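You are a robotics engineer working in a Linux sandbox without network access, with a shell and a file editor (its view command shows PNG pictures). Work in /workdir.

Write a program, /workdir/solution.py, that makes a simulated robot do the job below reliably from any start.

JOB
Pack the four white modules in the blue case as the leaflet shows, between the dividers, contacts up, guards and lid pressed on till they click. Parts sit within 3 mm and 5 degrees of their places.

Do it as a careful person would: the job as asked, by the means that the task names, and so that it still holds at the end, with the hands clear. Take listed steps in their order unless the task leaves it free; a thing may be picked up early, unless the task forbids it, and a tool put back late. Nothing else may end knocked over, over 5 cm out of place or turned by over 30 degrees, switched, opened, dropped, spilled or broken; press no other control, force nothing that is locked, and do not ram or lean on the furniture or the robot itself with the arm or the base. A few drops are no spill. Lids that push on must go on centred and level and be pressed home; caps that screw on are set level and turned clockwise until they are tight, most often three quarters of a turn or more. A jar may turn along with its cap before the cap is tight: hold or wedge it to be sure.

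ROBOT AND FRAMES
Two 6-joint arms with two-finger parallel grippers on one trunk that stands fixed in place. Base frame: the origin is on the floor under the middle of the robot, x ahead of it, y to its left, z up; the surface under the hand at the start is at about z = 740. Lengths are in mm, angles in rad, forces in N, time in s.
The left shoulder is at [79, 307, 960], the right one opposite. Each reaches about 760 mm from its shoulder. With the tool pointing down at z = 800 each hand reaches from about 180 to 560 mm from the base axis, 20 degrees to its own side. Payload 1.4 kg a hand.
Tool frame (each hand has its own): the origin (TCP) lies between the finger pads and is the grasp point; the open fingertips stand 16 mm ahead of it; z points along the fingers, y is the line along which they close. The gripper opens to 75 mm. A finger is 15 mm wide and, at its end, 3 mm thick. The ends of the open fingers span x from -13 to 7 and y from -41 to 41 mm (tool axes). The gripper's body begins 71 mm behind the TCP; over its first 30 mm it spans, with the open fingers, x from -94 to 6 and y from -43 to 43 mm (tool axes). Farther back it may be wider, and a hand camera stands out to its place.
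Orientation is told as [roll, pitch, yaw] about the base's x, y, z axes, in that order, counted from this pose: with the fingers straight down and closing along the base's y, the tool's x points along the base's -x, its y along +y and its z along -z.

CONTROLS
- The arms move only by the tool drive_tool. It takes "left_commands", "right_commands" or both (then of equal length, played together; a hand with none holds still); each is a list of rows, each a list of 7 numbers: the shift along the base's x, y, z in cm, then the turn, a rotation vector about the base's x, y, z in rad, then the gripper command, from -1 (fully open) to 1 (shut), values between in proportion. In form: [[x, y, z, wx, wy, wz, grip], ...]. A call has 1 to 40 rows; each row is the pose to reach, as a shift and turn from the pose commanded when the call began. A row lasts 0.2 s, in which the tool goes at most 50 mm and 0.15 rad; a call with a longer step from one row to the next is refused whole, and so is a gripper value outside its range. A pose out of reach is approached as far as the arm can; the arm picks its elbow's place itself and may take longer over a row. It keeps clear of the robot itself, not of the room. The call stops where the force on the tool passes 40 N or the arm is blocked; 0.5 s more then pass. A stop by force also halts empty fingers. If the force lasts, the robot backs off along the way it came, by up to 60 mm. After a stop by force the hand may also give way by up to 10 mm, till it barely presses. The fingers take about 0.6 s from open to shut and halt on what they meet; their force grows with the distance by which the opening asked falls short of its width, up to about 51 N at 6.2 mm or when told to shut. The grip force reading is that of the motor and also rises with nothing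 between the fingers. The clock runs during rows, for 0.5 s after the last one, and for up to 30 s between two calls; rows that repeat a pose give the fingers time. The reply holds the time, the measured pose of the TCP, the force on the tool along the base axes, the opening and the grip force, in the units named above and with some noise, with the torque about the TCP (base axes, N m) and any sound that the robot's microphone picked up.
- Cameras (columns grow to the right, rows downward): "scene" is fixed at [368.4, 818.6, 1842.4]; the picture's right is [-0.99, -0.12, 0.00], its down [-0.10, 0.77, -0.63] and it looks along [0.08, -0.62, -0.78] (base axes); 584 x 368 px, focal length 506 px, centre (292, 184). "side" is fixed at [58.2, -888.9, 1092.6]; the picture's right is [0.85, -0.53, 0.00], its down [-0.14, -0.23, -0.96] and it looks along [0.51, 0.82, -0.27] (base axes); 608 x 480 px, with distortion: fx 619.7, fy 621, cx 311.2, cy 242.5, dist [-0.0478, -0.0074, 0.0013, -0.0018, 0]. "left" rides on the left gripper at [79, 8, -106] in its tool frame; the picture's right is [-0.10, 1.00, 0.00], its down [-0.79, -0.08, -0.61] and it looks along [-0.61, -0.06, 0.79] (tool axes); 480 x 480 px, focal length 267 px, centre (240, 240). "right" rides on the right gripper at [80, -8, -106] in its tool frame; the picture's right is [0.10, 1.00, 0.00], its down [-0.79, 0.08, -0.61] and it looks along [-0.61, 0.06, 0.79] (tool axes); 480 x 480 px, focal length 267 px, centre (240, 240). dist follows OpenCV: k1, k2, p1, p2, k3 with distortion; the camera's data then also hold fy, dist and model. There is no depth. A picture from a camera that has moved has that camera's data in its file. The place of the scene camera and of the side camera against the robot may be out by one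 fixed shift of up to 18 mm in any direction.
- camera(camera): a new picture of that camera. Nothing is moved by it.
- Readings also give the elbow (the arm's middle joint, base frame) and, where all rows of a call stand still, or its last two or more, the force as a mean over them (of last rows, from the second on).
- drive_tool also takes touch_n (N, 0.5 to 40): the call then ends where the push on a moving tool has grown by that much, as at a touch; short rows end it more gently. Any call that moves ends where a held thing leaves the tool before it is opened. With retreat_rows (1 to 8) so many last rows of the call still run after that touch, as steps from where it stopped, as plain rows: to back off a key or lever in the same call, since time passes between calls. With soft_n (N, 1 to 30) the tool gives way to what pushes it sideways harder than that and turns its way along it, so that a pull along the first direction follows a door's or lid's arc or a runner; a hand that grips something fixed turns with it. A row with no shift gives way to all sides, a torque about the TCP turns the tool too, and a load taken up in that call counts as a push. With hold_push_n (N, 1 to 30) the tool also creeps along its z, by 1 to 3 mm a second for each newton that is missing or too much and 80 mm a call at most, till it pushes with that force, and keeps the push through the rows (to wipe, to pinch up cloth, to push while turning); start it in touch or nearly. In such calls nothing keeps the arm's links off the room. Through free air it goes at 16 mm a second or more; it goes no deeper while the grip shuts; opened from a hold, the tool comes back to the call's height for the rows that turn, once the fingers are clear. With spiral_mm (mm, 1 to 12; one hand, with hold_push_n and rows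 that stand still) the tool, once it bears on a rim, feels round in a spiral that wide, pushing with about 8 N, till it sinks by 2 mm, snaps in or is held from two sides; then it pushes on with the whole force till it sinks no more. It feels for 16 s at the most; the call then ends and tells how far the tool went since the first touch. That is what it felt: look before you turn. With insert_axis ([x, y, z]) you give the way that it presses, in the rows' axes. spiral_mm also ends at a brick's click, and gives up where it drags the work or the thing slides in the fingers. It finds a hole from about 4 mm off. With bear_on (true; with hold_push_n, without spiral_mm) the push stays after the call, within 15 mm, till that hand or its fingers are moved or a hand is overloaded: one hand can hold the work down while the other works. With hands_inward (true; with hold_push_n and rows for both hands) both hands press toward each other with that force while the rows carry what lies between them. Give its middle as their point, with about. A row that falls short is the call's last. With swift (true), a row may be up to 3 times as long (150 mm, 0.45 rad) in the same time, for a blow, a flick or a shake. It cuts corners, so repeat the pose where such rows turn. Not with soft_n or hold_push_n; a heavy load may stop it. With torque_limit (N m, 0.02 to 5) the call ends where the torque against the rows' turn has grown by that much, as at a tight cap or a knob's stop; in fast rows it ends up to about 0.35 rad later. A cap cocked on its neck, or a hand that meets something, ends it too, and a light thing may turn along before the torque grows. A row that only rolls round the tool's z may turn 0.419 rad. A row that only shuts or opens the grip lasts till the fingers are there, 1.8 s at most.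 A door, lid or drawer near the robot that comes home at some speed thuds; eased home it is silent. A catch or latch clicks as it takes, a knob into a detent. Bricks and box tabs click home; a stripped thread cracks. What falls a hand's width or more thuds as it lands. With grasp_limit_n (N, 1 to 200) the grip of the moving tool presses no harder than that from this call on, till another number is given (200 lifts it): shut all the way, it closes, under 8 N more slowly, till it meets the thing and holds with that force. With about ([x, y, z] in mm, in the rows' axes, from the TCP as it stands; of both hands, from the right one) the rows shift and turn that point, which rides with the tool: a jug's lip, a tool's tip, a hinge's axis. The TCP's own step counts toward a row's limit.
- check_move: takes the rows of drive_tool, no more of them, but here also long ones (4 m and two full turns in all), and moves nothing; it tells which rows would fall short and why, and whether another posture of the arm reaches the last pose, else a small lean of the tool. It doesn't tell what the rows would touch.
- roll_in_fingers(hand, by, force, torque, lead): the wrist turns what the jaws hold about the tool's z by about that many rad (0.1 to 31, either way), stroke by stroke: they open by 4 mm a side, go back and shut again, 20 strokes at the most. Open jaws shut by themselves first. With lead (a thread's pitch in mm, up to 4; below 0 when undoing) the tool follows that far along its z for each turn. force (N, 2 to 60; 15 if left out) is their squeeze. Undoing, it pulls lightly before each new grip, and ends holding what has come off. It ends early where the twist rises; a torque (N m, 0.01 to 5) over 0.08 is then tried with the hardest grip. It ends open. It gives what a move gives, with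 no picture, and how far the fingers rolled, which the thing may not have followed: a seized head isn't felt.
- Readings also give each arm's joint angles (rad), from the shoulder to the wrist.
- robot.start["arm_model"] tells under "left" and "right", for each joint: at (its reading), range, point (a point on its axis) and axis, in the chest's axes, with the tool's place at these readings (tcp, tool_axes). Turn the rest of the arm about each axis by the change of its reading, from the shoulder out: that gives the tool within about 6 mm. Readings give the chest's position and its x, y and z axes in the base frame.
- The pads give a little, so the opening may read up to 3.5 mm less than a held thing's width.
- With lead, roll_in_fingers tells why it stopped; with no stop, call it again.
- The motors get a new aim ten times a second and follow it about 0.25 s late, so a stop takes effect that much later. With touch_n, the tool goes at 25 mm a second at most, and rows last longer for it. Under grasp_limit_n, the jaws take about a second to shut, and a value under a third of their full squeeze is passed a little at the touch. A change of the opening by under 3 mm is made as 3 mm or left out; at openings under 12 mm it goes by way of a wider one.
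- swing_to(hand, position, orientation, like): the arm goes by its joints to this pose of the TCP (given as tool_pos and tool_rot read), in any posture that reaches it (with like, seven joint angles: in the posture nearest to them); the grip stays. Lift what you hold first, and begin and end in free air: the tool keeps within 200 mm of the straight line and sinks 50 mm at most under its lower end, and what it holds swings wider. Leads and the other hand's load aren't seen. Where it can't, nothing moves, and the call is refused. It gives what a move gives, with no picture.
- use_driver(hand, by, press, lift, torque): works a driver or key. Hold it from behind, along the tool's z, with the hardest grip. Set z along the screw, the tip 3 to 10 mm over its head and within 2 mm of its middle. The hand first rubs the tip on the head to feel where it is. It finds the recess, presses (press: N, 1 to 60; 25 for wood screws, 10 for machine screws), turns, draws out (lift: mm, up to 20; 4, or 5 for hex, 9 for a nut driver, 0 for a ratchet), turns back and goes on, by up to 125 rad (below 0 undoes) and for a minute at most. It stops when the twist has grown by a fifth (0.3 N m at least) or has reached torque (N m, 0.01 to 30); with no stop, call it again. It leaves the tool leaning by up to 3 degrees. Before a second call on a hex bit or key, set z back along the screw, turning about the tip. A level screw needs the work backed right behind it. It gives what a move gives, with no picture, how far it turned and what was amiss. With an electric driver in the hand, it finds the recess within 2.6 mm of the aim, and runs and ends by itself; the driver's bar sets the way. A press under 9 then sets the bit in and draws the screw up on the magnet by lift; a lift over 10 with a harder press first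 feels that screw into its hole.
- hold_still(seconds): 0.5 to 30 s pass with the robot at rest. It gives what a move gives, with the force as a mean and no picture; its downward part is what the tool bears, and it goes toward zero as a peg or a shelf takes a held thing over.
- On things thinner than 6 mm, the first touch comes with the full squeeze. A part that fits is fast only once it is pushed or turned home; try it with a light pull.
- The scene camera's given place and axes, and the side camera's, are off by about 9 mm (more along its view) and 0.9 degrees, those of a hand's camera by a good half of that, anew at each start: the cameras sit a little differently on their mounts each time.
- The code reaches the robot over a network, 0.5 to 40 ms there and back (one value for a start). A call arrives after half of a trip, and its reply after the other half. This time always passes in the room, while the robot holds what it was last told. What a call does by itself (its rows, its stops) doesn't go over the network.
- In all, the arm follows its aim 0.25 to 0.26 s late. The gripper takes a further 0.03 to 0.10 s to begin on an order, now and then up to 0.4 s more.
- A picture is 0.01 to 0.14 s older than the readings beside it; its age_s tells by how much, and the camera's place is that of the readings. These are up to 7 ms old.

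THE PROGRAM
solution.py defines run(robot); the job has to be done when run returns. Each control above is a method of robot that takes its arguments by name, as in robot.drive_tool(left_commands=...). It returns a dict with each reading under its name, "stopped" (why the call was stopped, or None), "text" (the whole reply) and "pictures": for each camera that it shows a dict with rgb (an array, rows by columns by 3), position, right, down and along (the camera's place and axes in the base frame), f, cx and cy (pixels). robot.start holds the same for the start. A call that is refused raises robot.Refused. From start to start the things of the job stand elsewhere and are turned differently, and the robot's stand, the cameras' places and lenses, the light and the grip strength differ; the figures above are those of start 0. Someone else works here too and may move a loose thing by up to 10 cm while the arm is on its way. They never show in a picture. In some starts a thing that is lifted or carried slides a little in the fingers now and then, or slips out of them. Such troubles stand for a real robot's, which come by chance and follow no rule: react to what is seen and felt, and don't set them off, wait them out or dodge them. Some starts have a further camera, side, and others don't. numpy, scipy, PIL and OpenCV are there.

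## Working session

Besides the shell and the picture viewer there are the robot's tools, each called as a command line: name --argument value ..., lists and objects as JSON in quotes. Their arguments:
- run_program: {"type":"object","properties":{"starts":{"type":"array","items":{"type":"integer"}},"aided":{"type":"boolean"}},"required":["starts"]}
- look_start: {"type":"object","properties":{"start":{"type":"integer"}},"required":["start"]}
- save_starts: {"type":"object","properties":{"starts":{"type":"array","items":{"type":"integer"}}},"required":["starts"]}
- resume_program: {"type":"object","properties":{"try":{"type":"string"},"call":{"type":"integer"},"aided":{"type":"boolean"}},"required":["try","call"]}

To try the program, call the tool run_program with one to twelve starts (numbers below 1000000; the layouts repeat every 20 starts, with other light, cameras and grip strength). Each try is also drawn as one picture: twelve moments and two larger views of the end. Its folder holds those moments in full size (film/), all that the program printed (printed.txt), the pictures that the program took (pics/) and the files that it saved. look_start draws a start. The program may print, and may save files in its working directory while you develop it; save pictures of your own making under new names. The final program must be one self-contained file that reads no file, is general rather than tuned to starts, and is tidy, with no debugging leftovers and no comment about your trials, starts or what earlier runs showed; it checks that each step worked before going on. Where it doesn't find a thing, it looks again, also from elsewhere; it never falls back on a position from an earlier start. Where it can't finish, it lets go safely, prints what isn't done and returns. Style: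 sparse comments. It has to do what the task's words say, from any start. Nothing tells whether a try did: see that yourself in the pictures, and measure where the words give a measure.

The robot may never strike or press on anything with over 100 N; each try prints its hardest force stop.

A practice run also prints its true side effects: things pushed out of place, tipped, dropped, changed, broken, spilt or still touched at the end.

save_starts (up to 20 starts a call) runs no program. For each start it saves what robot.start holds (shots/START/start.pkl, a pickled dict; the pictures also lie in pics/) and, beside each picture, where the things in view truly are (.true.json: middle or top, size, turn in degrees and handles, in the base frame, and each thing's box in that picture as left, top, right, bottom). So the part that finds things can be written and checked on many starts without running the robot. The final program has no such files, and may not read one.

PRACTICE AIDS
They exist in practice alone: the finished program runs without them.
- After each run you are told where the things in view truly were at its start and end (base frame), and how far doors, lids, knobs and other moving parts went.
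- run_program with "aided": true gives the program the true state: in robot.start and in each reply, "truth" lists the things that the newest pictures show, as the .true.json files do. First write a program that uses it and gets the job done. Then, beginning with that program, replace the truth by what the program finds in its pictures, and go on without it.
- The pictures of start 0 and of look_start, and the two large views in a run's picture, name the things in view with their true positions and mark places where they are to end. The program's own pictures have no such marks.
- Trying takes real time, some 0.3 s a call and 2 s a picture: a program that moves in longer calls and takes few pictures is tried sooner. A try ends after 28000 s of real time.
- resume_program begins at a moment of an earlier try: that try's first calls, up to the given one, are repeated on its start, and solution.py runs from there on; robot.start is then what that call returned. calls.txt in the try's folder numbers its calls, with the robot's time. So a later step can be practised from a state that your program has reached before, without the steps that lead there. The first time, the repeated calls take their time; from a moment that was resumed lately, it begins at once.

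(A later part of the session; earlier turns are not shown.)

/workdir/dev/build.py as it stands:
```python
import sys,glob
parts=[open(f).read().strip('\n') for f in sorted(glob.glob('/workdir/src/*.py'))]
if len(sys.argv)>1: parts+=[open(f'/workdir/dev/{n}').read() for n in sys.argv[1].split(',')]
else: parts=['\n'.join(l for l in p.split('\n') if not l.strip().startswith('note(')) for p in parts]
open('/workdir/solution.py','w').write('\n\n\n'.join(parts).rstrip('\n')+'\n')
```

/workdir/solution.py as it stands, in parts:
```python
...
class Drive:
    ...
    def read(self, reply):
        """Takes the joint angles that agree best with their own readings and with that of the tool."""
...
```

```bash
cd /workdir && cat src/h_plans.py; cat dev/rec.py
```

```text
HALF_TURN = flat_pose(0, 0, np.pi, 0)
HALVES = np.eye(4), HALF_TURN
TIP = np.array([0, 0, FINGERTIP])
Plan = collections.namedtuple('Plan', 'hand thing grasp grip opening goal')
# Leans and tilts of the fingers in degrees, the most upright first.
LEANING = [(lean, 0) for lean in (0, 8, -8, 16, -16, 24, -24, 32)]
TILTING = sorted(itertools.product((0, 8, -8, 16, -16), range(-22, 23, 2)), key=lambda s: s[0] ** 2 + 3 * s[1] ** 2)
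ANYHOW = [(lean, tilt) for tilt in (0, 4, -4, 8, -8, 12, -12) for lean, _ in LEANING]
# The shift keeps the fingers between the long dividers; entries are heights at which a part has to find its way in.
Hold = collections.namedtuple('Hold', 'width depth shift force slants entries')
HOLDS = {LONG: Hold(3.1, 11, 0, 60, TILTING, (43,)), CROSS: Hold(3.1, 11, -3.5, 60, TILTING, (44, 23)),
         MODULE: Hold(32.4, 14, 0, 30, LEANING, (45,)), GUARD: Hold(38.4, 9.5, 0, 28, LEANING, (11.5,)),
         LID: Hold(15.4, 19, 0, 60, LEANING[:5], (34, 11)), CASE: Hold(3.0, 8, 0, 40, (), ())}


def grip_pose(tip, yaw, lean, tilt=0.0):
    """Tool pose with the fingertips' lowest corner at the height of tip, leaning about the closing line."""
    axes = turn((0, 0, yaw)) @ turn((tilt, 0, 0)) @ turn((0, -lean, 0)) @ DOWN
    return pose(np.add(tip, (0, 0, 5 * abs(np.sin(lean)))), axes) @ pose(-TIP)


def clearance(points, tools, things):
    """Least distance of points that ride with the tool from these things."""
    cloud = np.vstack([apply(tool, points) for tool in tools])
    return min([thing.shape.distance(apply(inv(thing.pose), cloud)).min() for thing in things] + [99.0])


def approach(hand, tool, straight, bend=0.0):
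    """Tool poses over this one, if the arm can come straight down that far with some room in its joints."""
    ends = [hand.solve(above(tool, height), 0.04) for height in (0, straight)]
    if any(q is None or q[2] < bend for q in ends):
        return None
    return [hand.tool(q) for q in hand.upward(ends[0], 60)[::2]]


def spent(hand, thing, grasp):
    """Whether much the same grasp has failed twice."""
    return sum(who is hand and np.allclose(grasp[:3, :3], axes, atol=0.1) for who, axes in thing.failures) > 1


def plan_carry(world, things, goals, slants):
    """The most upright grip by which one of these things can be taken to one of the goals."""
    shape = things[0].shape
    hold, hands = HOLDS[shape], [hand for hand in world.hands if not hand.held]
    for play, least, bend in ((24, 7, STRETCHED), (16, 5, 0.7), (12, 3, 0), (10, 0, 0)):
        fingers = hand_shape(round(hold.width + play)).points
        for (lean, tilt), yaw, thing, hand in itertools.product(np.radians(slants), (0, np.pi), things, hands):
            # Tilted fingers wedge a plate in its slot, the more the deeper they hold it.
            depth = hold.depth - (thing.parent is world.rack) * min(22 * abs(tilt), 3.2)
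            tip = (hold.shift * np.cos(yaw), 0, shape.height - depth)
            grasp, grip = grip_pose(tip, yaw, lean, tilt), grip_pose(tip, yaw, lean)
            tools, others = approach(hand, thing.pose @ grasp, 14, bend), world.known([thing])
            if tools is None or spent(hand, thing, grasp) or clearance(fingers, tools, others) < least:
                continue
            for goal in goals:
                inside = thing.shape.distance(goal[:3, 3] - world.case.pose[:3, 3]) < 70
                tools = approach(hand, goal @ grip, max(hold.entries) + 14, max(bend, 0.7))
                if tools and clearance(fingers, tools, [t for t in others if not inside or t.parent is None
                                                        and t is not world.case]) > least:
                    return Plan(hand, thing, grasp, grip, hold.width + play, goal)
    return None


def footprint(thing):
    x, y = thing.shape.half[:2]
    corners = np.array([(x, y, 0), (-x, y, 0), (-x, -y, 0), (x, -y, 0), (x, y, 0)])
    return apply(thing.pose, np.vstack([np.linspace(a, b, int(norm(b - a) / 12) + 2)
                                        for a, b in itertools.pairwise(corners)]))[:, :2]


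def passing(shape, places, points):
    """Least distance of points from a shape's footprint at each place (x, y, yaw)."""
    offset = (points @ (1, 1j) - (places[..., :2] @ (1, 1j))[..., None]) * np.exp(-1j * places[..., 2:])
    return np.maximum(np.abs(offset.real) - shape.half[0], np.abs(offset.imag) - shape.half[1]).min(-1)


def plan_slide(world, thing, goals, grips, opening):
    """A way along the bench to one of the goals (x, y, yaw, cost), a grip for it, and what has to make room."""
    shape, start = thing.shape, np.r_[thing.pose[:2, 3], yaw_of(thing.pose)]
    goals = np.array(goals, float)
    goals[:, 2] = start[2] + wrap(goals[:, 2] - start[2], np.pi)
    swerves = np.array(list(itertools.product((0, -45, 45, -80), (0, -45, 45, -110, 110), (0, -0.5, 0.5))))
    routes, costs = [], []
    for goal, swerve in itertools.product(goals, swerves):
        via = (start + goal[:3]) / 2 + swerve * (1, 1, goal[2] - start[2])
        routes.append(np.vstack([np.linspace(start, via, 8), np.linspace(via, goal[:3], 8)[1:]]))
        costs.append(goal[3] + 0.002 * norm(swerve[:2]) + 0.05 * abs(swerve[2]))
    routes, costs = np.array(routes), np.array(costs)
    depth = np.abs(np.cos(routes[..., 2])) * shape.half[0] + np.abs(np.sin(routes[..., 2])) * shape.half[1]
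    far = routes[..., 0] + depth
    costs[(far.max(1) > far[:, 0] + 5) | ((routes[..., 0] - depth).min(1) < world.front - 20)] = np.inf
    others, blocks = [other for other in world.known([thing]) if other.parent in (None, world.rack)], []
    for other in others:
        distance, small = passing(shape, routes, footprint(other)), other.shape in (GUARD, MODULE)
        blocks.append((distance.min(1) < min(18, distance[0, 0] - 3)) | (distance[:, -1] < (45 if small else 12)))
        costs[blocks[-1]] += 1 + max(0, world.remoteness(other.pose[:2, 3]) - 470) / 25 if small else np.inf
    # Only the three best ways to each goal are worth a look.
    best = (np.argsort(costs.reshape(len(goals), -1))[:, :3] + len(swerves) * np.arange(len(goals))[:, None]).ravel()
    fingers = hand_shape(opening).points
    holds = [(grip, hand) for grip in grips if clearance(fingers, [thing.pose @ grip], world.family(thing)[1:]) > 0.5
             for hand in world.hands[::-1] if not hand.held and not spent(hand, thing, grip)]
    for bend in (0.8, 0.65, 0):
        within = [(grip, hand) for grip, hand in holds if approach(hand, thing.pose @ grip, 14, bend)]
        for k in sorted(best[np.isfinite(costs[best])], key=costs.__getitem__):
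            blockers = [other for other, block in zip(others, blocks) if block[k]]
            for grip, hand in within:
                tools = [flat_pose(*place) @ grip for place in routes[k]]
                if all(approach(hand, tool, 14, bend) for tool in (tools[-1], *tools[2:-1:3])):
                    tools += approach(hand, thing.pose @ grip, 14)
                    if clearance(fingers, tools, [other for other in others if other not in blockers]) > 8:
                        return Plan(hand, thing, grip, grip, opening, routes[k]), blockers
    raise Mishap(f'there is no way to bring the {shape.name} within reach')


def free_spots(world, thing, route=None):
    """Poses on the bench with room round them, the best few before each arm."""
    found = []
    for side in (1, -1):
        spots = np.array(list(itertools.product(np.arange(world.front + 50, 500, 20), side * np.arange(150, 700, 20))))
        places = np.c_[spots, np.arctan2(spots[:, 1] - 300 * side, spots[:, 0] - 60)]
        room = np.min([passing(thing.shape, places, footprint(other)) for other in world.known([thing])], axis=0)
        room[(spots[:, 1] < world.ends[0] + 75) | (spots[:, 1] > world.ends[1] - 75)] = 0
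        if route is not None:
            room = np.minimum(room, [passing(CASE, route, spot[None]).min() - thing.shape.half[0] for spot in spots])
        cost = np.maximum(65 - room, 0) + 0.02 * norm(spots - (360, 260 * side), axis=1)
        found += [(cost[k], flat_pose(*places[k])) for k in np.argsort(cost)[:8] if room[k] > 25]
    return [spot @ half for _, spot in sorted(found, key=lambda item: item[0]) for half in HALVES]


def plan_watch(hand, target, balls):
    """Joint angles from which this hand's camera sees the target from the side, clear of the other arm."""
    heading = np.arctan2(*(target - hand.linkage.base)[1::-1])
    options = itertools.product((270, 310, 350, 400), np.arange(-1.0, 1.01, 0.2), (0.45, 0.6, 0.75), (0, 0.5, -0.5, 1, -1))
    for distance, bearing, height, roll in sorted(
            options, key=lambda o: o[0] / 60 + abs(o[1]) + 2 * abs(o[2] - 0.6) + 0.4 * abs(o[3])):
        way = turn((0, 0, heading + bearing)) @ turn((0, height, 0))[:, 0]
        axes = turn(way * roll) @ tool_pose(0, heading + bearing, 1.3 - height)[:3, :3]
        q = hand.solve(pose(target - distance * way, axes) @ pose(-hand.camera.local[:3, 3]), 0.1)
        if q is None or hand.lowest(q) < SAFE:
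            continue
        own = hand.balls(q)
        if gap(own[15:], np.r_[hand.linkage.base[:2], 990, 70][None]) < 10:
            continue
        if gap(own, balls) < hand.berth + 5 or (own[:, 0] - own[:, 3])[np.abs(own[:, 1]) < 230].min(initial=999) < 110:
            continue
        if hand.other.clear_of(hand.route(q)):
            return q
    return None
import pickle,time,traceback
MILLI=np.repeat([1,1e3],3);LOG=[];SNAPS=[];NOTES=open('notes.txt','w');FITS=[]
def fmt(a):
    if isinstance(a,np.ndarray): return np.array2string(a,precision=2,suppress_small=True,max_line_width=250).replace('\n','')
    if isinstance(a,float): return '%.2f'%a
    if isinstance(a,(list,tuple)): return '['+' '.join(map(fmt,a))+']'
    if isinstance(a,Thing): return a.shape.name
    return str(a)
def note(*a):
    print(len(LOG),*map(fmt,a),file=NOTES,flush=True)
class Rec:
    def __init__(s,r): s.r=r;s.Refused=r.Refused;s.start=r.start;s.n=0;s.f=open('log.pkl','wb');pickle.dump(r.start,s.f)
    def __getattr__(s,name):
        def call(**k):
            rep=getattr(s.r,name)(**k);e=dict(rep)
            if 'pictures' in e: e['pictures']={c:{**p,'rgb':cv2.imencode('.png',p['rgb'])[1]} for c,p in e['pictures'].items()}
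            LOG.append(name);pickle.dump((name,k,e),s.f);s.f.flush()
            t=rep.get('text','')
            if rep.get('stopped'): note('STOPPED',rep['stopped'])
            for l in t.split('\n'):
                if any(w in l.lower() for w in('sound','heard','click','thud','slip','out of reach')): note('TEXT',l[:200])
            return rep
        return call
_fit=World.fit
def fit(s,view,*a):
    F=_fit(s,view,*a);FITS.append((view.call,view,F));del FITS[:-60];return F
World.fit=fit
_snap=World.snap
def snap(s,h):
    v=_snap(s,h);v.call=len(LOG);T=s.things;ref=lambda p:None if p is None else T.index(p) if p in T else p.side
    if SNAPS: pickle.dump((v.call,h.side,dict(doubt=s.filter.doubt[:s.filter.used,:s.filter.used].astype('f8'),front=s.front,things=[(ref(t.parent),t.local,t.known,t.sightings) for t in T],
        hands=[{**{k:getattr(h,k) for k in('q','errors','slack','width','seen_at')},'cam':h.camera.local,'held':ref(h.held)} for h in s.hands])),SNAPS[0]);SNAPS[0].flush()
    return v
World.snap=snap
_measure=World.measure
def measure(s,view,roots,**k):
    V=_measure(s,view,roots,**k);F=max([f[2] for f in FITS[-2:] if f[1] is view and len(f[2])==len(V)],key=share)
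    bad=['%s%d/%d'%(t.shape.name[:2],f.hits,f.expected) for (t,v),f in zip(V.items(),F) if v is False and t.root is t]
    if bad: note('  miss',view.call,view.hand.side[0],*bad,k.get('least',''))
    return V
World.measure=measure
_run=run
def run(robot):
    t=time.time();SNAPS.append(open('states.pkl','wb'))
    try: _run(Rec(robot))
    except Exception: note(traceback.format_exc()[-900:]);print(traceback.format_exc()[-200:])
    note('real',time.time()-t,'cpu',time.process_time())
```

```bash
cd /workdir && cat src/i_job.py
```

```text
LOOKOUTS = [((270, 170, 970), 0, 0.05), ((350, 170, 1030), 0, 0.4), ((340, 500, 1030), 0.2, 0.4),
            ((260, 500, 970), 0.15, 0.05)]
SHIFTS = (0, 0, 0), (40, 50, -30), (20, -50, 20), (70, 0, -60)
PLATES, CLICKING = (LONG, CROSS), (GUARD, LID)
# Offsets along and across a part, tried in turn where it does not find its opening.
PROBES = np.array([(0, 0), (0, 0), (0, 1), (0, -1), (1, 0), (-1, 0), (0, 2), (0, -2), (1, 1), (-1, -1), (1, -1), (-1, 1)])


class Handling(World):
    """Finding, taking and moving things on the bench."""

    def look_out(self, hand, lookout, shift):
        position, yaw, lean = lookout
        side = np.sign(hand.linkage.base[1])
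        hand.go(tool_pose(np.add(position, shift) * (1, side, 1), side * yaw, lean))
        view = self.snap(hand)
        self.find_ends(view)
        return view

    def calibrate(self):
        for hand in self.hands:
            hand.anchor()
        for hand in self.hands:
            views = [View(self.robot.start['pictures'][hand.side], np.eye(4))]
            for shift in SHIFTS:
                views += [self.look_out(hand, lookout, shift) for lookout in LOOKOUTS[::-1]]
                if self.find_fingers(hand, views[-5:]):
                    break
            else:
                raise Mishap(f'the {hand.side} camera does not show its fingers')

    def missing(self):
        return [thing for thing in self.things if thing.parent is None and not (thing.known and thing.sightings > 1)]

    def survey(self):
        """Looks round, from other places each time, till everything has been seen twice."""
        def detour(option):
            hand, ((x, y, _), _, lean) = option
            middle = (x + 50 + 300 * lean, y * np.sign(hand.linkage.base[1]))
            return min(norm(thing.pose[:2, 3] - middle) for thing in self.missing()) + 300 * bool(hand.held)

        for shift in SHIFTS:
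            options = list(itertools.product(self.hands, LOOKOUTS))
            while options and self.missing():
                hand, lookout = options.pop(options.index(min(options, key=detour)))
                view = self.look_out(hand, lookout, shift)
                self.study(view)
                if lookout is LOOKOUTS[0] and self.front is None:
                    self.find_front(view)
        if self.missing():
            raise Lost(f'a {self.missing()[0].shape.name} cannot be found')

    def look(self, hands, roots):
        """Verdicts on these things and what they hold; one camera that finds a thing is enough."""
        verdicts = {}
        for view in [self.snap(hand) for hand in hands][::-1]:
            for thing, verdict in self.measure(view, roots).items():
                verdicts[thing] = verdicts.get(thing) if verdict is None else verdict or bool(verdicts.get(thing))
        return verdicts

    def landmarks(self, thing):
        others = [other for other in self.known([thing.root]) if other.parent is None]
        return [thing.root, *sorted(others, key=lambda other: norm(other.pose[:3, 3] - thing.pose[:3, 3]))[:2]]

    def hover(self, hand, thing, grasp, height):
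        """Goes over a grasp and checks that the thing is still there."""
        hand.make_room([hand.reach(thing.pose @ grasp)])
        hand.go(thing.pose @ grasp, height)
        if not self.look([hand], self.landmarks(thing))[thing.root]:
            thing.root.known = False
            thing.failures.append((hand, grasp[:3, :3]))
            hand.rise(70)
            self.study(self.snap(hand), [thing.root.shape])
            raise Mishap(f'the {thing.shape.name} is not where it was')

    def pick(self, plan):
        hand, thing, hold = plan.hand, plan.thing, HOLDS[plan.thing.shape]
        hand.grip = grip_for(plan.opening)
        for height in (35, 14):
            self.hover(hand, thing, plan.grasp, hold.depth + height)
        aim, source, rest = thing.pose @ plan.grasp, thing.parent, thing.local
        hand.go(hand.on_arc(aim, 3))
        hand.align(aim, TIP, 0.8)
        hand.sink(apply(aim, TIP)[2], TIP)
        if source is self.rack:
            hand.pinch(apply(aim, TIP)[2])
        else:
            hand.relax()
            hand.close(hold.force)
        note('pick error', untwist(inv(aim) @ hand.pose), hand.q[2])
        offset = untwist(inv(hand.pose) @ thing.pose @ plan.grip) * (1, 0, 1, 0, 1, 0)
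        thing.put(hand, twist(offset) @ inv(plan.grip), SLID)
        hand.held, hand.clicks, thing.plan = thing, 0, plan
        if source is self.rack and not hand.draw_out(hold.force) or not hand.holds():
            note('width', hand.width)
            thing.failures.append((hand, plan.grasp[:3, :3]))
            self.release(hand, source, rest, SEATED if source else 2 * SHIFTED)
            raise Mishap(f'the {thing.shape.name} did not come with the fingers')

    def release(self, hand, parent, local, spread):
        thing, hand.held = hand.held, None
        thing.put(parent, local, spread)
        hand.relax()
        hand.open_to(HOLDS[thing.shape].width + 16)
        hand.rise(HOLDS[thing.shape].depth + 25)

    def release_on_bench(self, hand):
        t = hand.held.pose
        self.release(hand, None, flat_pose(*t[:2, 3], yaw_of(t)), 2 * SHIFTED)

    def put_down(self, hand, goal):
        thing = hand.held
        hand.go(goal @ inv(thing.local), 20)
        self.look([hand], self.landmarks(thing))
        hand.go(goal @ inv(thing.local), 4)
        hand.sink(TABLE - 3, thing.local[:3, 3], force=2)
        self.release_on_bench(hand)
        self.look([hand], self.landmarks(thing))

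    def set_aside(self, thing, route=None):
        plan = plan_carry(self, [thing], free_spots(self, thing, route), ANYHOW)
        if plan is None:
            raise Mishap(f'there is no way to set a {thing.shape.name} aside')
        note('ASIDE', thing, plan.hand.side, thing.pose[:2, 3], plan.goal[:2, 3], turn_vector(plan.grasp[:3, :3] @ DOWN))
        self.pick(plan)
        self.put_down(plan.hand, plan.goal)

    def drag(self, plan):
        hand, route = plan.hand, plan.goal
        start = inv(flat_pose(*route[0])) @ hand.pose
        path = [hand.solve(flat_pose(*place) @ start) for place in route[1:]]
        path = [q for q in path if q is not None]
        hand.make_room(path)
        hand.follow(path, free=False)

    def fetch_case(self, slack=0):
        """Slides the case to where both arms reach it, its long side toward the robot."""
        case, nearest = self.case, max(self.front + 66, 345)
        goals = [(x, y, np.pi / 2 + yaw, max(x - nearest, 20 * (nearest - x)) / 100 + (y * (x - 300) / 3500) ** 2 + abs(yaw))
                 for x in nearest + np.array([-16, -8, 0, 20]) if x > self.front + 60
                 for y in (-45, -25, -5, 15, 35) for yaw in (0, -0.15, 0.15)]
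        walls = [((x, y, 39), yaw) for x in (0, 35, -35, 70, -70) for y in (51.9, -51.9) for yaw in (0, np.pi)]
        walls += [((x, y, 39), yaw) for y in (0, 33, -33) for x in (101.7, -101.7) for yaw in (np.pi / 2, -np.pi / 2)]
        grips = [grip_pose(tip, yaw, lean) for lean in (0, 0.2, -0.2, 0.4) for tip, yaw in walls]
        for _ in range(12):
            x, y = case.pose[:2, 3]
            if (max(nearest - 26, self.front + 50) - slack < x < nearest + 35 + slack and abs(y + 5) < 55 + slack
                    and abs(wrap(yaw_of(case.pose) - np.pi / 2, np.pi)) < 0.25 + slack / 100):
                return
            plan, blockers = plan_slide(self, case, goals, grips, 27)
            note('SLIDE', plan.hand.side, plan.goal[[0, 7, -1]], blockers)
            if blockers:
                self.set_aside(blockers[0], plan.goal)
                continue
            self.pick(plan)
            self.drag(plan)
            self.release_on_bench(plan.hand)
            plan.hand.rise(50)
            self.study(self.snap(plan.hand), [CASE])
            self.survey()
        raise Mishap('the case cannot be brought within reach')

    def fetch_lid(self):
        """Draws the lid closer by its handle."""
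        lid, far = self.lid, np.sign(self.lid.pose[0, 1])
        way = lid.pose[:2, 1] * far
        places = [lid.pose[:2, 3] - pull * way + (0, y) for pull in np.arange(30, 260, 15) for y in (0, -25, 25)]
        goals = [(*place, yaw_of(lid.pose), abs(self.remoteness(place) - 440) / 50) for place in places]
        grips = [grip_pose((0, far * (22 + 18 * np.tan(lean)), 46), far * np.pi / 2, lean)
                 for lean in (0.3, 0.45, 0.6, 0.7, 0.8, 0.9, 1.0)]
        plan, _ = plan_slide(self, lid, goals, grips, 36)
        hand = plan.hand
        note('RAKE', plan.goal[[0, 7, -1]], turn_vector(plan.grasp[:3, :3] @ DOWN))
        hand.grip = grip_for(plan.opening)
        self.hover(hand, lid, plan.grasp, 40)
        aim = lid.pose @ plan.grasp
        hand.go(aim, 4)
        hand.sink(apply(aim, TIP)[2], TIP)
        self.drag(plan)
        hand.go(pose(np.r_[12 * way, 6]) @ hand.pose, free=False)
        hand.rise(60)
        lid.put(None, pose(np.r_[12 * way, 0]) @ flat_pose(*plan.goal[-1]), 3 * SHIFTED)
        self.study(self.snap(hand), [LID])
        self.survey()


class Fitting:
    """A held part and its seat; lead is an allowance along the part for what it will drift."""

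    def __init__(self, hand, parent, local):
        self.hand, self.thing, self.parent, self.local, self.lead = hand, hand.held, parent, local, 0.0

    @property
    def seat(self):
        return self.parent.pose @ self.local

    @property
    def foot(self):
        return self.thing.local[:3, 3]

    def aim(self, height, x=0.0, y=0.0):
        return self.seat @ pose((self.lead + x, y, height)) @ inv(self.thing.local)

    def error(self):
        return untwist(inv(self.seat) @ self.thing.pose)

    def height(self):
        return apply(inv(self.seat) @ self.thing.pose, self.thing.shape.box[::2])[:, 2].max()

    def clicked(self):
        return self.thing.shape in CLICKING and self.hand.clicks > 0


class Job(Handling):
    """The packing itself."""

    def __init__(self, robot):
        super().__init__(robot)
        self.packed = []

    def post_watcher(self, hand, tools):
        """Brings the other hand's camera to where it sees the case beside the working hand."""
        watcher, target = hand.other, apply(self.case.pose, (0, 0, 55))
        balls = np.vstack([hand.balls(q) for q in [hand.q, *map(hand.solve, tools)] if q is not None])
        x, y, z = apply(inv(watcher.camera.pose), target)
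        if gap(watcher.balls(watcher.q), balls) >= hand.berth and abs(y / z + 0.38) < 0.12 and abs(x / z) < 0.25:
            return
        for _ in range(2):
            q = plan_watch(watcher, target, balls)
            note('watch', q)
            if q is not None:
                return watcher.travel(q)
            watcher.follow(watcher.route(watcher.home))

    def inspect(self, hand, jolt=0.2):
        """Both cameras measure the held thing against the case."""
        thing = hand.held
        thing.loosen(jolt * SLID)
        self.case.loosen(0.5 * jolt * SHIFTED)
        verdicts = self.look([hand, hand.other], [self.case, thing])
        if not verdicts[self.case]:
            self.case.known = False
            raise Mishap('the case is not where it was')
        if not verdicts[thing] or not hand.holds():
            raise Mishap(f'the {thing.shape.name} is not seen in the fingers')

    def enter(self, fitting, entry, free):
        """Lines the part up just over an opening and lowers it in."""
        hand, thing = fitting.hand, fitting.thing

        def aim():
            x, y = 0.85 * PROBES[thing.misses % len(PROBES)]
            if thing.shape is LID and free:
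                guards = [guard for guard in self.family(self.case) if guard.shape is GUARD]
                sides = np.vstack([apply(inv(fitting.seat) @ guard.pose, GUARD.box) for guard in guards])[:, 1]
                y += (sides.min() + sides.max()) / 2
            return fitting.aim(entry, x, y)

        for _ in range(6):
            hand.go(hand.on_arc(aim(), 6), free=free)
            hand.align(aim(), fitting.foot, 1.0, clear=3)
            for _ in range(3):
                self.inspect(hand)
                before = thing.pose
                note('near', fitting.error() * MILLI)
                hand.align(aim(), fitting.foot, 0.5, clear=2)
                if norm(thing.pose[:2, 3] - before[:2, 3]) < 1.5:
                    break
            hand.sink(fitting.seat[2, 3] + entry + 2.5, fitting.foot)
            hand.align(aim(), fitting.foot, 0.5, clear=0)
            note('aligned', fitting.error() * MILLI, untwist(inv(fitting.seat) @ aim() @ thing.local)[:2])
            hand.sink(fitting.seat[2, 3] + entry - 6, fitting.foot, force=3 + min(thing.misses, 3))
            self.inspect(hand, 1)
            note('in', fitting.height() < entry - 2, fitting.error() * MILLI)
            thing.misses += 1
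            if fitting.height() < entry - 2:
                thing.misses = 0
                return
        raise Mishap(f'the {thing.shape.name} does not go in')

    def press(self, fitting):
        """Pushes harder and harder till the part is home."""
        hand, shape = fitting.hand, fitting.thing.shape
        for force in (5, 10, 15, 20, 24, 28) if shape in CLICKING else (5, 10, 15):
            if force > 20:
                hand.close(max(HOLDS[shape].force, 40))
            hand.push(force, apply(fitting.thing.local, (0, 0, shape.height)))
            note('push', force, fitting.error() * MILLI)
            if hand.clicks if shape in CLICKING else fitting.height() < 1:
                return True
        hand.relax()
        self.inspect(hand, 2)
        note('pressed', fitting.error() * MILLI)
        return shape not in CLICKING and fitting.error()[2] < 9

    def insert(self, fitting):
        hand, shape = fitting.hand, fitting.thing.shape
        entries = HOLDS[shape].entries
        hand.go(fitting.aim(entries[0]), 22)
        self.post_watcher(hand, [fitting.aim(0)])
        self.inspect(hand, 1)
        note('hover', fitting.error() * MILLI)
        if shape is GUARD:
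            # Nothing guides a guard along its module, and it drifts on the shoulder's arc.
            fitting.lead = apply(inv(fitting.seat) @ hand.on_arc(fitting.aim(0), 3), fitting.foot)[0]
        for _ in range(3):
            for entry in entries:
                self.enter(fitting, entry, free=entry == entries[0])
            lead, fitting.lead = fitting.lead, 0
            hand.feed(fitting.aim(0), 0, fitting.foot, [(0, 0, -force) for force in (0, 3, 6, 10)])
            note('down', lead, fitting.error() * MILLI)
            offset = fitting.error()[0] * (shape is GUARD)
            if fitting.clicked() or abs(offset) < 1.9 and self.press(fitting):
                return
            fitting.lead = lead - 0.6 * offset
            hand.relax()
            hand.rise(entries[0] + 5)
        raise Mishap(f'the {shape.name} does not go home')

    def find_seated(self, fitting):
        """Looks for a part that has left the fingers: in its seat, or caught at an opening over it."""
        hand, thing = fitting.hand, fitting.thing
        for height in (0, 0, *HOLDS[thing.shape].entries[::-1]):
            thing.put(fitting.parent, above(fitting.local, height), SEATED)
            self.case.loosen(SHIFTED)
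            verdict = self.look([hand, hand.other], [self.case])[thing]
            note('seated', verdict, fitting.error() * MILLI)
            if verdict:
                return
            hand.rise(15)
        self.lose(thing)
        raise Mishap(f'the {thing.shape.name} does not sit in its place')

    def seat(self, fitting):
        hand, thing = fitting.hand, fitting.thing
        try:
            if not fitting.clicked():
                self.insert(fitting)
        except Mishap:
            # A part that slips out right over its seat may well have dropped into it.
            if hand.holds() or norm(fitting.error()[:2]) > 12:
                raise
            note('SLIPPED', fitting.error() * MILLI)
        note('pushed', hand.clicks, fitting.error() * MILLI)
        self.release(hand, fitting.parent, fitting.local, SEATED)
        if hand.adrift:
            hand.anchor()
        self.find_seated(fitting)
        if not fitting.clicked() and (thing.shape in CLICKING or fitting.error()[2] > 3):
            raise Mishap(f'the {thing.shape.name} is not home')

    def take(self, shape, parent, places):
        """Picks up a part of this shape with a hand that can bring it to its seat."""
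        for thing in self.family(self.case)[1:]:
            if thing not in self.packed:
                return self.pick(thing.plan._replace(grasp=thing.plan.grip))
        things = [thing for thing in self.known() if thing.shape is shape and thing.parent in (None, self.rack)]
        if shape is LONG:
            things = [max(things, key=lambda thing: thing.pose[0, 3])]
        for _ in range(4):
            plan = plan_carry(self, things, [parent.pose @ place for place in places], HOLDS[shape].slants)
            if plan:
                note('PACK', shape.name, plan.hand.side, plan.thing.pose[:3, 3], turn_vector(plan.grasp[:3, :3] @ DOWN))
                return self.pick(plan)
            self.fetch_case(slack=12)
            if shape is LID:
                self.fetch_lid()
            elif shape not in PLATES:
                self.set_aside(things[0])
        raise Mishap(f'no hand can take a {shape.name} to its place')

    def pack(self, shape, parent, place):
        places = [place @ half for half in HALVES]
        if not any(hand.held for hand in self.hands):
            self.take(shape, parent, places)
        hand = self.left if self.left.held else self.right
        thing = hand.held
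        ways = [(hand.solve(parent.pose @ local @ inv(thing.local)), local) for local in places]
        ways = [(abs(q[5]), local) for q, local in ways if q is not None]
        if not ways:
            self.fetch_case()
            raise Mishap(f'the {shape.name} cannot be brought to its place')
        self.seat(Fitting(hand, parent, min(ways, key=lambda way: way[0])[1]))
        self.packed.append(thing)

    def regain(self, failures):
        """Frees the arms after a mishap and finds what has gone astray."""
        for hand in sorted(self.hands, key=lambda hand: hand.adrift):
            if hand.held and not hand.holds():
                note('DROPPED', hand.held, hand.held.pose[:3, 3])
                self.lose(hand.held)
                hand.held = None
            elif hand.held is self.case:
                self.release_on_bench(hand)
            if hand.held and hand.held.shape in CLICKING and hand.clicks:
                continue
            if hand.adrift:
                hand.rise(25)
                hand.anchor()
            if failures > 1 and not hand.held or failures in (3, 6) and hand.held.shape not in PLATES:
                self.let_go(hand)
        self.survey()

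    def attempt(self, step, *details):
        for failures in range(10):
            try:
                self.regain(failures)
                return step(*details)
            except Mishap as mishap:
                note('MISHAP', mishap)
                if failures == 9 or isinstance(mishap, Lost):
                    raise

    def let_go(self, hand):
        """Sets down what a hand still holds, and clears it away."""
        if hand.held is self.case or hand.held and hand.clicks:
            self.release_on_bench(hand)
        elif hand.held:
            spots = [spot for spot in free_spots(self, hand.held) if approach(hand, spot @ inv(hand.held.local), 20)]
            if spots:
                self.put_down(hand, spots[0])
            else:
                hand.sink(TABLE, hand.held.local[:3, 3])
                self.release_on_bench(hand)
        hand.travel(hand.home)

    def work(self):
        stages = [(LONG, pose((0, y, 4.5))) for y in (14.4, -14.4)] + [(CROSS, flat_pose(0, 0, np.pi / 2, 4.5))]
        stages += [(MODULE, pose((x, y, 3))) for x in (49.5, -49.5) for y in (33.2, -33.2)]
        stages += [(GUARD, pose((0, 0, 52.7)))] * 4 + [(LID, pose((0, 0, 37)))]
        try:
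            self.calibrate()
            self.attempt(self.fetch_case)
            for shape, place in stages:
                # Each guard goes on the module that was packed four steps before it.
                self.attempt(self.pack, shape, self.packed[-4] if shape is GUARD else self.case, place)
        except Mishap as mishap:
            left = collections.Counter(shape.name for shape, _ in stages[len(self.packed):])
            print(f'Stopped: {mishap}. Not packed:', ', '.join(f'{count} x {name}' for name, count in left.items()))
        else:
            print('The case is packed and its lid has clicked.')
        for hand in sorted(self.hands, key=lambda hand: bool(hand.held)) * 2:
            with contextlib.suppress(Mishap):
                self.let_go(hand)


def run(robot):
    Job(robot).work()
```

```bash
cd /workdir && python3 dev/build.py rec.py && python3 -c "import ast;ast.parse(open('solution.py').read())" && cp -r src dev/src33 && df -h /workdir | tail -1
```

```text
/dev/vda        252G  9.3G   72G  12% /
```

run_program --starts '[200,201,202,203,204,207,208,209,210,211,216]'

```text
start 200: the program ran to its end; ended at 1809 s after 1387 calls; force stops 0; side effects: none; picture: runs/033_start200/film.png
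truly, at the start (base frame, mm): transit case middle [572.0, -127.0, 764.0], turned -23.0 degrees; long divider middle [595.0, 180.0, 771.0], turned -90.0 degrees; long divider middle [640.0, 180.0, 771.0], turned -90.0 degrees; cross divider middle [550.0, 180.0, 771.0], turned -90.0 degrees; white module middle [418.0, -283.0, 772.0], turned 10.0 degrees; white module middle [461.0, -351.0, 772.0], turned -2.0 degrees; white module middle [453.0, -411.0, 772.0], turned -12.0 degrees; white module middle [453.0, -525.0, 772.0], turned 14.0 degrees; contact guard middle [510.0, 27.0, 746.0], turned 35.0 degrees; contact guard middle [407.0, 44.0, 746.0], turned 127.0 degrees; contact guard middle [370.0, 199.0, 746.0], turned -29.0 degrees; contact guard middle [401.0, 320.0, 746.0], turned 12.0 degrees; case lid middle [612.0, -422.0, 773.0], turned -97.0 degrees
truly, at the end (base frame, mm): transit case middle [409.0, -78.0, 764.0], turned -87.0 degrees; long divider middle [395.0, -80.0, 767.0], turned -87.0 degrees; long divider middle [423.0, -78.0, 767.0], turned 93.0 degrees; cross divider middle [409.0, -80.0, 767.0], turned 3.0 degrees; white module middle [438.0, -28.0, 776.0], turned 93.0 degrees; white module middle [373.0, -32.0, 776.0], turned 93.0 degrees; white module middle [377.0, -130.0, 776.0], turned 93.0 degrees; white module middle [443.0, -127.0, 776.0], turned 93.0 degrees; contact guard middle [373.0, -32.0, 805.0], turned -88.0 degrees; contact guard middle [438.0, -28.0, 805.0], turned 93.0 degrees; contact guard middle [443.0, -127.0, 805.0], turned -88.0 degrees; contact guard middle [377.0, -130.0, 805.0], turned -87.0 degrees; case lid middle [612.0, -422.0, 773.0], turned -97.0 degrees
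Stopped: there is no way to bring the case within reach. Not packed: 1 x lid

start 201: the program ran to its end; ended at 1068 s after 697 calls; force stops 0; side effects: none; picture: runs/033_start201/film.png
truly, at the start (base frame, mm): transit case middle [585.0, -105.0, 764.0], turned -152.0 degrees; long divider middle [595.0, 180.0, 771.0], turned -90.0 degrees; long divider middle [640.0, 180.0, 771.0], turned -90.0 degrees; cross divider middle [550.0, 180.0, 771.0], turned -90.0 degrees; white module middle [389.0, -211.0, 772.0], turned 7.0 degrees; white module middle [439.0, -289.0, 772.0], turned 3.0 degrees; white module middle [417.0, -394.0, 772.0], turned -6.0 degrees; white module middle [445.0, -466.0, 772.0], turned 26.0 degrees; contact guard middle [384.0, -20.0, 746.0], turned -27.0 degrees; contact guard middle [373.0, 119.0, 746.0], turned -115.0 degrees; contact guard middle [454.0, 205.0, 746.0], turned 10.0 degrees; contact guard middle [355.0, 236.0, 746.0], turned -11.0 degrees; case lid middle [602.0, -377.0, 773.0], turned -93.0 degrees
truly, at the end (base frame, mm): transit case middle [373.0, -15.0, 764.0], turned -93.0 degrees; long divider middle [386.0, -17.0, 767.0], turned 87.0 degrees; long divider middle [358.0, -15.0, 767.0], turned 87.0 degrees; cross divider middle [372.0, -17.0, 767.0], turned 177.0 degrees; white module middle [336.0, -65.0, 776.0], turned 87.0 degrees; white module middle [406.0, 30.0, 776.0], turned 87.0 degrees; white module middle [342.0, 34.0, 776.0], turned 87.0 degrees; white module middle [402.0, -68.0, 776.0], turned 87.0 degrees; contact guard middle [336.0, -65.0, 805.0], turned -93.0 degrees; contact guard middle [406.0, 30.0, 805.0], turned 88.0 degrees; contact guard middle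 [402.0, -68.0, 805.0], turned -93.0 degrees; contact guard middle [342.0, 34.0, 805.0], turned -93.0 degrees; case lid middle [373.0, -15.0, 812.0], turned -93.0 degrees
The case is packed and its lid has clicked.

start 202: the program ran to its end; ended at 1067 s after 723 calls; force stops 0; side effects: none; picture: runs/033_start202/film.png
truly, at the start (base frame, mm): transit case middle [594.0, -58.0, 764.0], turned -102.0 degrees; long divider middle [595.0, 230.0, 771.0], turned -90.0 degrees; long divider middle [640.0, 230.0, 771.0], turned -90.0 degrees; cross divider middle [550.0, 230.0, 771.0], turned -90.0 degrees; white module middle [392.0, -204.0, 772.0], turned 10.0 degrees; white module middle [483.0, -273.0, 772.0], turned 7.0 degrees; white module middle [483.0, -360.0, 772.0], turned -168.0 degrees; white module middle [373.0, -436.0, 772.0], turned -1.0 degrees; contact guard middle [466.0, 48.0, 746.0], turned 1.0 degrees; contact guard middle [368.0, 85.0, 746.0], turned 7.0 degrees; contact guard middle [431.0, 217.0, 746.0], turned -20.0 degrees; contact guard middle [419.0, 302.0, 746.0], turned 19.0 degrees; case lid middle [625.0, -330.0, 773.0], turned -92.0 degrees
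truly, at the end (base frame, mm): transit case middle [375.0, -8.0, 764.0], turned -91.0 degrees; long divider middle [389.0, -8.0, 767.0], turned 89.0 degrees; long divider middle [360.0, -8.0, 767.0], turned 89.0 degrees; cross divider middle [374.0, -8.0, 767.0], turned 178.0 degrees; white module middle [341.0, 43.0, 776.0], turned 89.0 degrees; white module middle [340.0, -57.0, 776.0], turned 89.0 degrees; white module middle [407.0, 40.0, 776.0], turned -91.0 degrees; white module middle [406.0, -59.0, 776.0], turned 89.0 degrees; contact guard middle [406.0, -59.0, 805.0], turned -91.0 degrees; contact guard middle [341.0, 43.0, 805.0], turned -91.0 degrees; contact guard middle [340.0, -57.0, 805.0], turned -91.0 degrees; contact guard middle [407.0, 40.0, 805.0], turned -91.0 degrees; case lid middle [375.0, -8.0, 812.0], turned -91.0 degrees
The case is packed and its lid has clicked.

start 203: the program ran to its end; ended at 1166 s after 737 calls; force stops 0; side effects: none; picture: runs/033_start203/film.png
truly, at the start (base frame, mm): transit case middle [505.0, -176.0, 764.0], turned 91.0 degrees; long divider middle [545.0, 130.0, 771.0], turned -90.0 degrees; long divider middle [590.0, 130.0, 771.0], turned -90.0 degrees; cross divider middle [500.0, 130.0, 771.0], turned -90.0 degrees; white module middle [368.0, -222.0, 772.0], turned 9.0 degrees; white module middle [336.0, -285.0, 772.0], turned -2.0 degrees; white module middle [368.0, -369.0, 772.0], turned 14.0 degrees; white module middle [352.0, -542.0, 772.0], turned 8.0 degrees; contact guard middle [380.0, 12.0, 746.0], turned 135.0 degrees; contact guard middle [351.0, 114.0, 746.0], turned 8.0 degrees; contact guard middle [435.0, 167.0, 746.0], turned 160.0 degrees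; contact guard middle [508.0, 287.0, 746.0], turned 35.0 degrees; case lid middle [573.0, -468.0, 773.0], turned -106.0 degrees
truly, at the end (base frame, mm): transit case middle [351.0, -30.0, 764.0], turned 89.0 degrees; long divider middle [337.0, -30.0, 767.0], turned 89.0 degrees; long divider middle [365.0, -30.0, 767.0], turned 89.0 degrees; cross divider middle [351.0, -31.0, 767.0], turned -1.0 degrees; white module middle [318.0, 19.0, 776.0], turned 89.0 degrees; white module middle [382.0, -81.0, 776.0], turned 89.0 degrees; white module middle [316.0, -78.0, 776.0], turned 89.0 degrees; white module middle [384.0, 19.0, 776.0], turned 89.0 degrees; contact guard middle [316.0, -78.0, 805.0], turned 89.0 degrees; contact guard middle [382.0, -81.0, 805.0], turned -91.0 degrees; contact guard middle [384.0, 19.0, 805.0], turned 89.0 degrees; contact guard middle [318.0, 19.0, 805.0], turned -91.0 degrees; case lid middle [351.0, -30.0, 812.0], turned -91.0 degrees
The case is packed and its lid has clicked.

start 204: the program ran to its end; ended at 1111 s after 695 calls; force stops 0; side effects: none; picture: runs/033_start204/film.png
truly, at the start (base frame, mm): transit case middle [572.0, -44.0, 764.0], turned -10.0 degrees; long divider middle [595.0, 230.0, 771.0], turned -90.0 degrees; long divider middle [640.0, 230.0, 771.0], turned -90.0 degrees; cross divider middle [550.0, 230.0, 771.0], turned -90.0 degrees; white module middle [492.0, -210.0, 772.0], turned 36.0 degrees; white module middle [465.0, -291.0, 772.0], turned -2.0 degrees; white module middle [483.0, -342.0, 772.0], turned 4.0 degrees; white module middle [537.0, -478.0, 772.0], turned -19.0 degrees; contact guard middle [387.0, 67.0, 746.0], turned 3.0 degrees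; contact guard middle [402.0, 205.0, 746.0], turned -6.0 degrees; contact guard middle [404.0, 274.0, 746.0], turned 21.0 degrees; contact guard middle [385.0, 348.0, 746.0], turned -28.0 degrees; case lid middle [612.0, -278.0, 773.0], turned -90.0 degrees
truly, at the end (base frame, mm): transit case middle [383.0, -9.0, 764.0], turned -90.0 degrees; long divider middle [368.0, -10.0, 767.0], turned 90.0 degrees; long divider middle [397.0, -9.0, 767.0], turned 90.0 degrees; cross divider middle [383.0, -10.0, 767.0], turned 1.0 degrees; white module middle [415.0, -60.0, 776.0], turned 90.0 degrees; white module middle [349.0, 39.0, 776.0], turned 90.0 degrees; white module middle [414.0, 39.0, 776.0], turned 90.0 degrees; white module middle [349.0, -60.0, 776.0], turned 90.0 degrees; contact guard middle [414.0, 39.0, 805.0], turned -90.0 degrees; contact guard middle [349.0, -60.0, 805.0], turned -90.0 degrees; contact guard middle [349.0, 39.0, 805.0], turned -90.0 degrees; contact guard middle [415.0, -60.0, 805.0], turned -90.0 degrees; case lid middle [383.0, -9.0, 812.0], turned -90.0 degrees
The case is packed and its lid has clicked.

start 207: the program ran to its end; ended at 1094 s after 726 calls; force stops 0; side effects: none; picture: runs/033_start207/film.png
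truly, at the start (base frame, mm): transit case middle [507.0, -145.0, 764.0], turned -104.0 degrees; long divider middle [545.0, 130.0, 771.0], turned -90.0 degrees; long divider middle [590.0, 130.0, 771.0], turned -90.0 degrees; cross divider middle [500.0, 130.0, 771.0], turned -90.0 degrees; white module middle [328.0, -226.0, 772.0], turned 23.0 degrees; white module middle [352.0, -351.0, 772.0], turned -10.0 degrees; white module middle [356.0, -440.0, 772.0], turned 10.0 degrees; white module middle [453.0, -554.0, 772.0], turned 39.0 degrees; contact guard middle [359.0, -70.0, 746.0], turned -9.0 degrees; contact guard middle [379.0, 36.0, 746.0], turned 25.0 degrees; contact guard middle [427.0, 128.0, 746.0], turned 1.0 degrees; contact guard middle [432.0, 240.0, 746.0], turned 6.0 degrees; case lid middle [577.0, -452.0, 773.0], turned -91.0 degrees
truly, at the end (base frame, mm): transit case middle [360.0, -42.0, 764.0], turned -97.0 degrees; long divider middle [374.0, -44.0, 767.0], turned 83.0 degrees; long divider middle [346.0, -41.0, 767.0], turned 83.0 degrees; cross divider middle [360.0, -43.0, 767.0], turned -6.0 degrees; white module middle [320.0, -89.0, 776.0], turned 82.0 degrees; white module middle [398.0, 3.0, 776.0], turned 83.0 degrees; white module middle [334.0, 11.0, 776.0], turned 82.0 degrees; white module middle [386.0, -96.0, 776.0], turned 83.0 degrees; contact guard middle [334.0, 11.0, 805.0], turned -98.0 degrees; contact guard middle [398.0, 3.0, 805.0], turned -97.0 degrees; contact guard middle [320.0, -89.0, 805.0], turned -98.0 degrees; contact guard middle [386.0, -96.0, 805.0], turned -97.0 degrees; case lid middle [360.0, -42.0, 812.0], turned -97.0 degrees
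The case is packed and its lid has clicked.

start 208: the program ran to its end; ended at 1067 s after 702 calls; force stops 0; side effects: none; picture: runs/033_start208/film.png
truly, at the start (base frame, mm): transit case middle [571.0, -112.0, 764.0], turned -103.0 degrees; long divider middle [595.0, 180.0, 771.0], turned -90.0 degrees; long divider middle [640.0, 180.0, 771.0], turned -90.0 degrees; cross divider middle [550.0, 180.0, 771.0], turned -90.0 degrees; white module middle [404.0, -256.0, 772.0], turned -22.0 degrees; white module middle [405.0, -341.0, 772.0], turned -8.0 degrees; white module middle [445.0, -398.0, 772.0], turned 3.0 degrees; white module middle [414.0, -462.0, 772.0], turned -11.0 degrees; contact guard middle [437.0, -49.0, 746.0], turned 19.0 degrees; contact guard middle [380.0, 107.0, 746.0], turned -16.0 degrees; contact guard middle [429.0, 185.0, 746.0], turned -171.0 degrees; contact guard middle [464.0, 284.0, 746.0], turned 28.0 degrees; case lid middle [612.0, -375.0, 773.0], turned -89.0 degrees
truly, at the end (base frame, mm): transit case middle [373.0, -15.0, 764.0], turned -91.0 degrees; long divider middle [387.0, -16.0, 767.0], turned 89.0 degrees; long divider middle [358.0, -15.0, 767.0], turned 89.0 degrees; cross divider middle [372.0, -16.0, 767.0], turned 178.0 degrees; white module middle [340.0, 35.0, 776.0], turned 89.0 degrees; white module middle [405.0, 32.0, 776.0], turned 89.0 degrees; white module middle [338.0, -65.0, 776.0], turned 89.0 degrees; white module middle [404.0, -67.0, 776.0], turned 89.0 degrees; contact guard middle [338.0, -65.0, 805.0], turned 88.0 degrees; contact guard middle [340.0, 35.0, 805.0], turned -91.0 degrees; contact guard middle [405.0, 32.0, 805.0], turned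 88.0 degrees; contact guard middle [404.0, -67.0, 805.0], turned -92.0 degrees; case lid middle [373.0, -15.0, 812.0], turned -91.0 degrees
The case is packed and its lid has clicked.

start 209: the program ran to its end; ended at 1175 s after 737 calls; force stops 0; side effects: none; picture: runs/033_start209/film.png
truly, at the start (base frame, mm): transit case middle [439.0, -265.0, 764.0], turned 165.0 degrees; long divider middle [545.0, 30.0, 771.0], turned -90.0 degrees; long divider middle [590.0, 30.0, 771.0], turned -90.0 degrees; cross divider middle [500.0, 30.0, 771.0], turned -90.0 degrees; white module middle [403.0, -404.0, 772.0], turned 14.0 degrees; white module middle [349.0, -491.0, 772.0], turned 7.0 degrees; white module middle [475.0, -476.0, 772.0], turned -19.0 degrees; white module middle [478.0, -586.0, 772.0], turned -75.0 degrees; contact guard middle [484.0, -85.0, 746.0], turned -15.0 degrees; contact guard middle [399.0, -133.0, 746.0], turned 37.0 degrees; contact guard middle [379.0, 29.0, 746.0], turned 21.0 degrees; contact guard middle [456.0, 142.0, 746.0], turned -10.0 degrees; case lid middle [657.0, -514.0, 773.0], turned -111.0 degrees
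truly, at the end (base frame, mm): transit case middle [353.0, 2.0, 764.0], turned 85.0 degrees; long divider middle [338.0, 2.0, 767.0], turned -95.0 degrees; long divider middle [366.0, 0.0, 767.0], turned 85.0 degrees; cross divider middle [352.0, 0.0, 767.0], turned -5.0 degrees; white module middle [379.0, -52.0, 776.0], turned 85.0 degrees; white module middle [314.0, -46.0, 776.0], turned 85.0 degrees; white module middle [323.0, 52.0, 776.0], turned 84.0 degrees; white module middle [388.0, 46.0, 776.0], turned 85.0 degrees; contact guard middle [323.0, 52.0, 805.0], turned 84.0 degrees; contact guard middle [314.0, -46.0, 805.0], turned -95.0 degrees; contact guard middle [388.0, 46.0, 805.0], turned -95.0 degrees; case lid middle [353.0, 2.0, 812.0], turned -96.0 degrees
The case is packed and its lid has clicked.

start 210: the program ran to its end; ended at 1078 s after 734 calls; force stops 0; side effects: none; picture: runs/033_start210/film.png
truly, at the start (base frame, mm): transit case middle [536.0, -47.0, 764.0], turned -90.0 degrees; long divider middle [545.0, 230.0, 771.0], turned -90.0 degrees; long divider middle [590.0, 230.0, 771.0], turned -90.0 degrees; cross divider middle [500.0, 230.0, 771.0], turned -90.0 degrees; white module middle [370.0, -209.0, 772.0], turned 18.0 degrees; white module middle [398.0, -298.0, 772.0], turned -8.0 degrees; white module middle [406.0, -369.0, 772.0], turned 9.0 degrees; white module middle [462.0, -471.0, 772.0], turned 13.0 degrees; contact guard middle [330.0, 61.0, 746.0], turned -3.0 degrees; contact guard middle [376.0, 148.0, 746.0], turned -28.0 degrees; contact guard middle [462.0, 130.0, 746.0], turned -22.0 degrees; contact guard middle [415.0, 294.0, 746.0], turned -46.0 degrees;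 case lid middle [560.0, -296.0, 773.0], turned -85.0 degrees
truly, at the end (base frame, mm): transit case middle [369.0, 8.0, 764.0], turned -88.0 degrees; long divider middle [383.0, 9.0, 767.0], turned -88.0 degrees; long divider middle [354.0, 9.0, 767.0], turned 92.0 degrees; cross divider middle [369.0, 8.0, 767.0], turned 1.0 degrees; white module middle [337.0, -42.0, 776.0], turned 92.0 degrees; white module middle [399.0, 57.0, 776.0], turned 92.0 degrees; white module middle [334.0, 58.0, 776.0], turned 92.0 degrees; white module middle [402.0, -41.0, 776.0], turned 92.0 degrees; contact guard middle [334.0, 58.0, 805.0], turned -88.0 degrees; contact guard middle [399.0, 57.0, 805.0], turned -88.0 degrees; contact guard middle [337.0, -42.0, 805.0], turned -88.0 degrees; contact guard middle [402.0, -41.0, 805.0], turned -89.0 degrees; case lid middle [369.0, 8.0, 812.0], turned 92.0 degrees
The case is packed and its lid has clicked.

start 211: the program ran to its end; ended at 1228 s after 818 calls; force stops 0; side effects: none; picture: runs/033_start211/film.png
truly, at the start (base frame, mm): transit case middle [465.0, -310.0, 764.0], turned -88.0 degrees; long divider middle [495.0, -20.0, 771.0], turned -90.0 degrees; long divider middle [540.0, -20.0, 771.0], turned -90.0 degrees; cross divider middle [450.0, -20.0, 771.0], turned -90.0 degrees; white module middle [271.0, -339.0, 772.0], turned 32.0 degrees; white module middle [435.0, -534.0, 772.0], turned 10.0 degrees; white module middle [294.0, -576.0, 772.0], turned 7.0 degrees; white module middle [328.0, -657.0, 772.0], turned -13.0 degrees; contact guard middle [341.0, -176.0, 746.0], turned -3.0 degrees; contact guard middle [318.0, -105.0, 746.0], turned 19.0 degrees;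 contact guard middle [303.0, 21.0, 746.0], turned -8.0 degrees; contact guard middle [304.0, 98.0, 746.0], turned -20.0 degrees; case lid middle [615.0, -581.0, 773.0], turned -111.0 degrees
truly, at the end (base frame, mm): transit case middle [339.0, -50.0, 764.0], turned -92.0 degrees; long divider middle [324.0, -51.0, 767.0], turned -92.0 degrees; long divider middle [353.0, -52.0, 767.0], turned 88.0 degrees; cross divider middle [338.0, -51.0, 767.0], turned 179.0 degrees; white module middle [369.0, -102.0, 776.0], turned 88.0 degrees; white module middle [307.0, 0.0, 776.0], turned 89.0 degrees; white module middle [304.0, -99.0, 776.0], turned 88.0 degrees; white module middle [372.0, 0.0, 776.0], turned 88.0 degrees; contact guard middle [369.0, -102.0, 805.0], turned 88.0 degrees; contact guard middle [307.0, 0.0, 805.0], turned -92.0 degrees; contact guard middle [304.0, -99.0, 805.0], turned -92.0 degrees; contact guard middle [372.0, 0.0, 805.0], turned -92.0 degrees; case lid middle [339.0, -50.0, 812.0], turned -92.0 degrees
The case is packed and its lid has clicked.

start 216: the program ran to its end; ended at 1131 s after 732 calls; force stops 0; side effects: none; picture: runs/033_start216/film.png
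truly, at the start (base frame, mm): transit case middle [532.0, -99.0, 764.0], turned -90.0 degrees; long divider middle [595.0, 180.0, 771.0], turned -90.0 degrees; long divider middle [640.0, 180.0, 771.0], turned -90.0 degrees; cross divider middle [550.0, 180.0, 771.0], turned -90.0 degrees; white module middle [543.0, -248.0, 772.0], turned 3.0 degrees; white module middle [429.0, -293.0, 772.0], turned -8.0 degrees; white module middle [460.0, -396.0, 772.0], turned -6.0 degrees; white module middle [429.0, -485.0, 772.0], turned 124.0 degrees; contact guard middle [387.0, -2.0, 746.0], turned -29.0 degrees; contact guard middle [356.0, 134.0, 746.0], turned -38.0 degrees; contact guard middle [347.0, 209.0, 746.0], turned -2.0 degrees; contact guard middle [461.0, 195.0, 746.0], turned 35.0 degrees; case lid middle [700.0, -373.0, 773.0], turned -94.0 degrees
truly, at the end (base frame, mm): transit case middle [390.0, 0.0, 764.0], turned -89.0 degrees; long divider middle [376.0, -1.0, 767.0], turned 92.0 degrees; long divider middle [404.0, -1.0, 767.0], turned 92.0 degrees; cross divider middle [390.0, -1.0, 767.0], turned -179.0 degrees; white module middle [355.0, 47.0, 776.0], turned 91.0 degrees; white module middle [421.0, 48.0, 776.0], turned 91.0 degrees; white module middle [358.0, -52.0, 776.0], turned 91.0 degrees; white module middle [423.0, -50.0, 776.0], turned -88.0 degrees; contact guard middle [421.0, 48.0, 805.0], turned -88.0 degrees; contact guard middle [358.0, -52.0, 805.0], turned -89.0 degrees; contact guard middle [423.0, -50.0, 805.0], turned -89.0 degrees; contact guard middle [355.0, 47.0, 805.0], turned -89.0 degrees; case lid middle [390.0, 0.0, 812.0], turned -89.0 degrees
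The case is packed and its lid has clicked.
```

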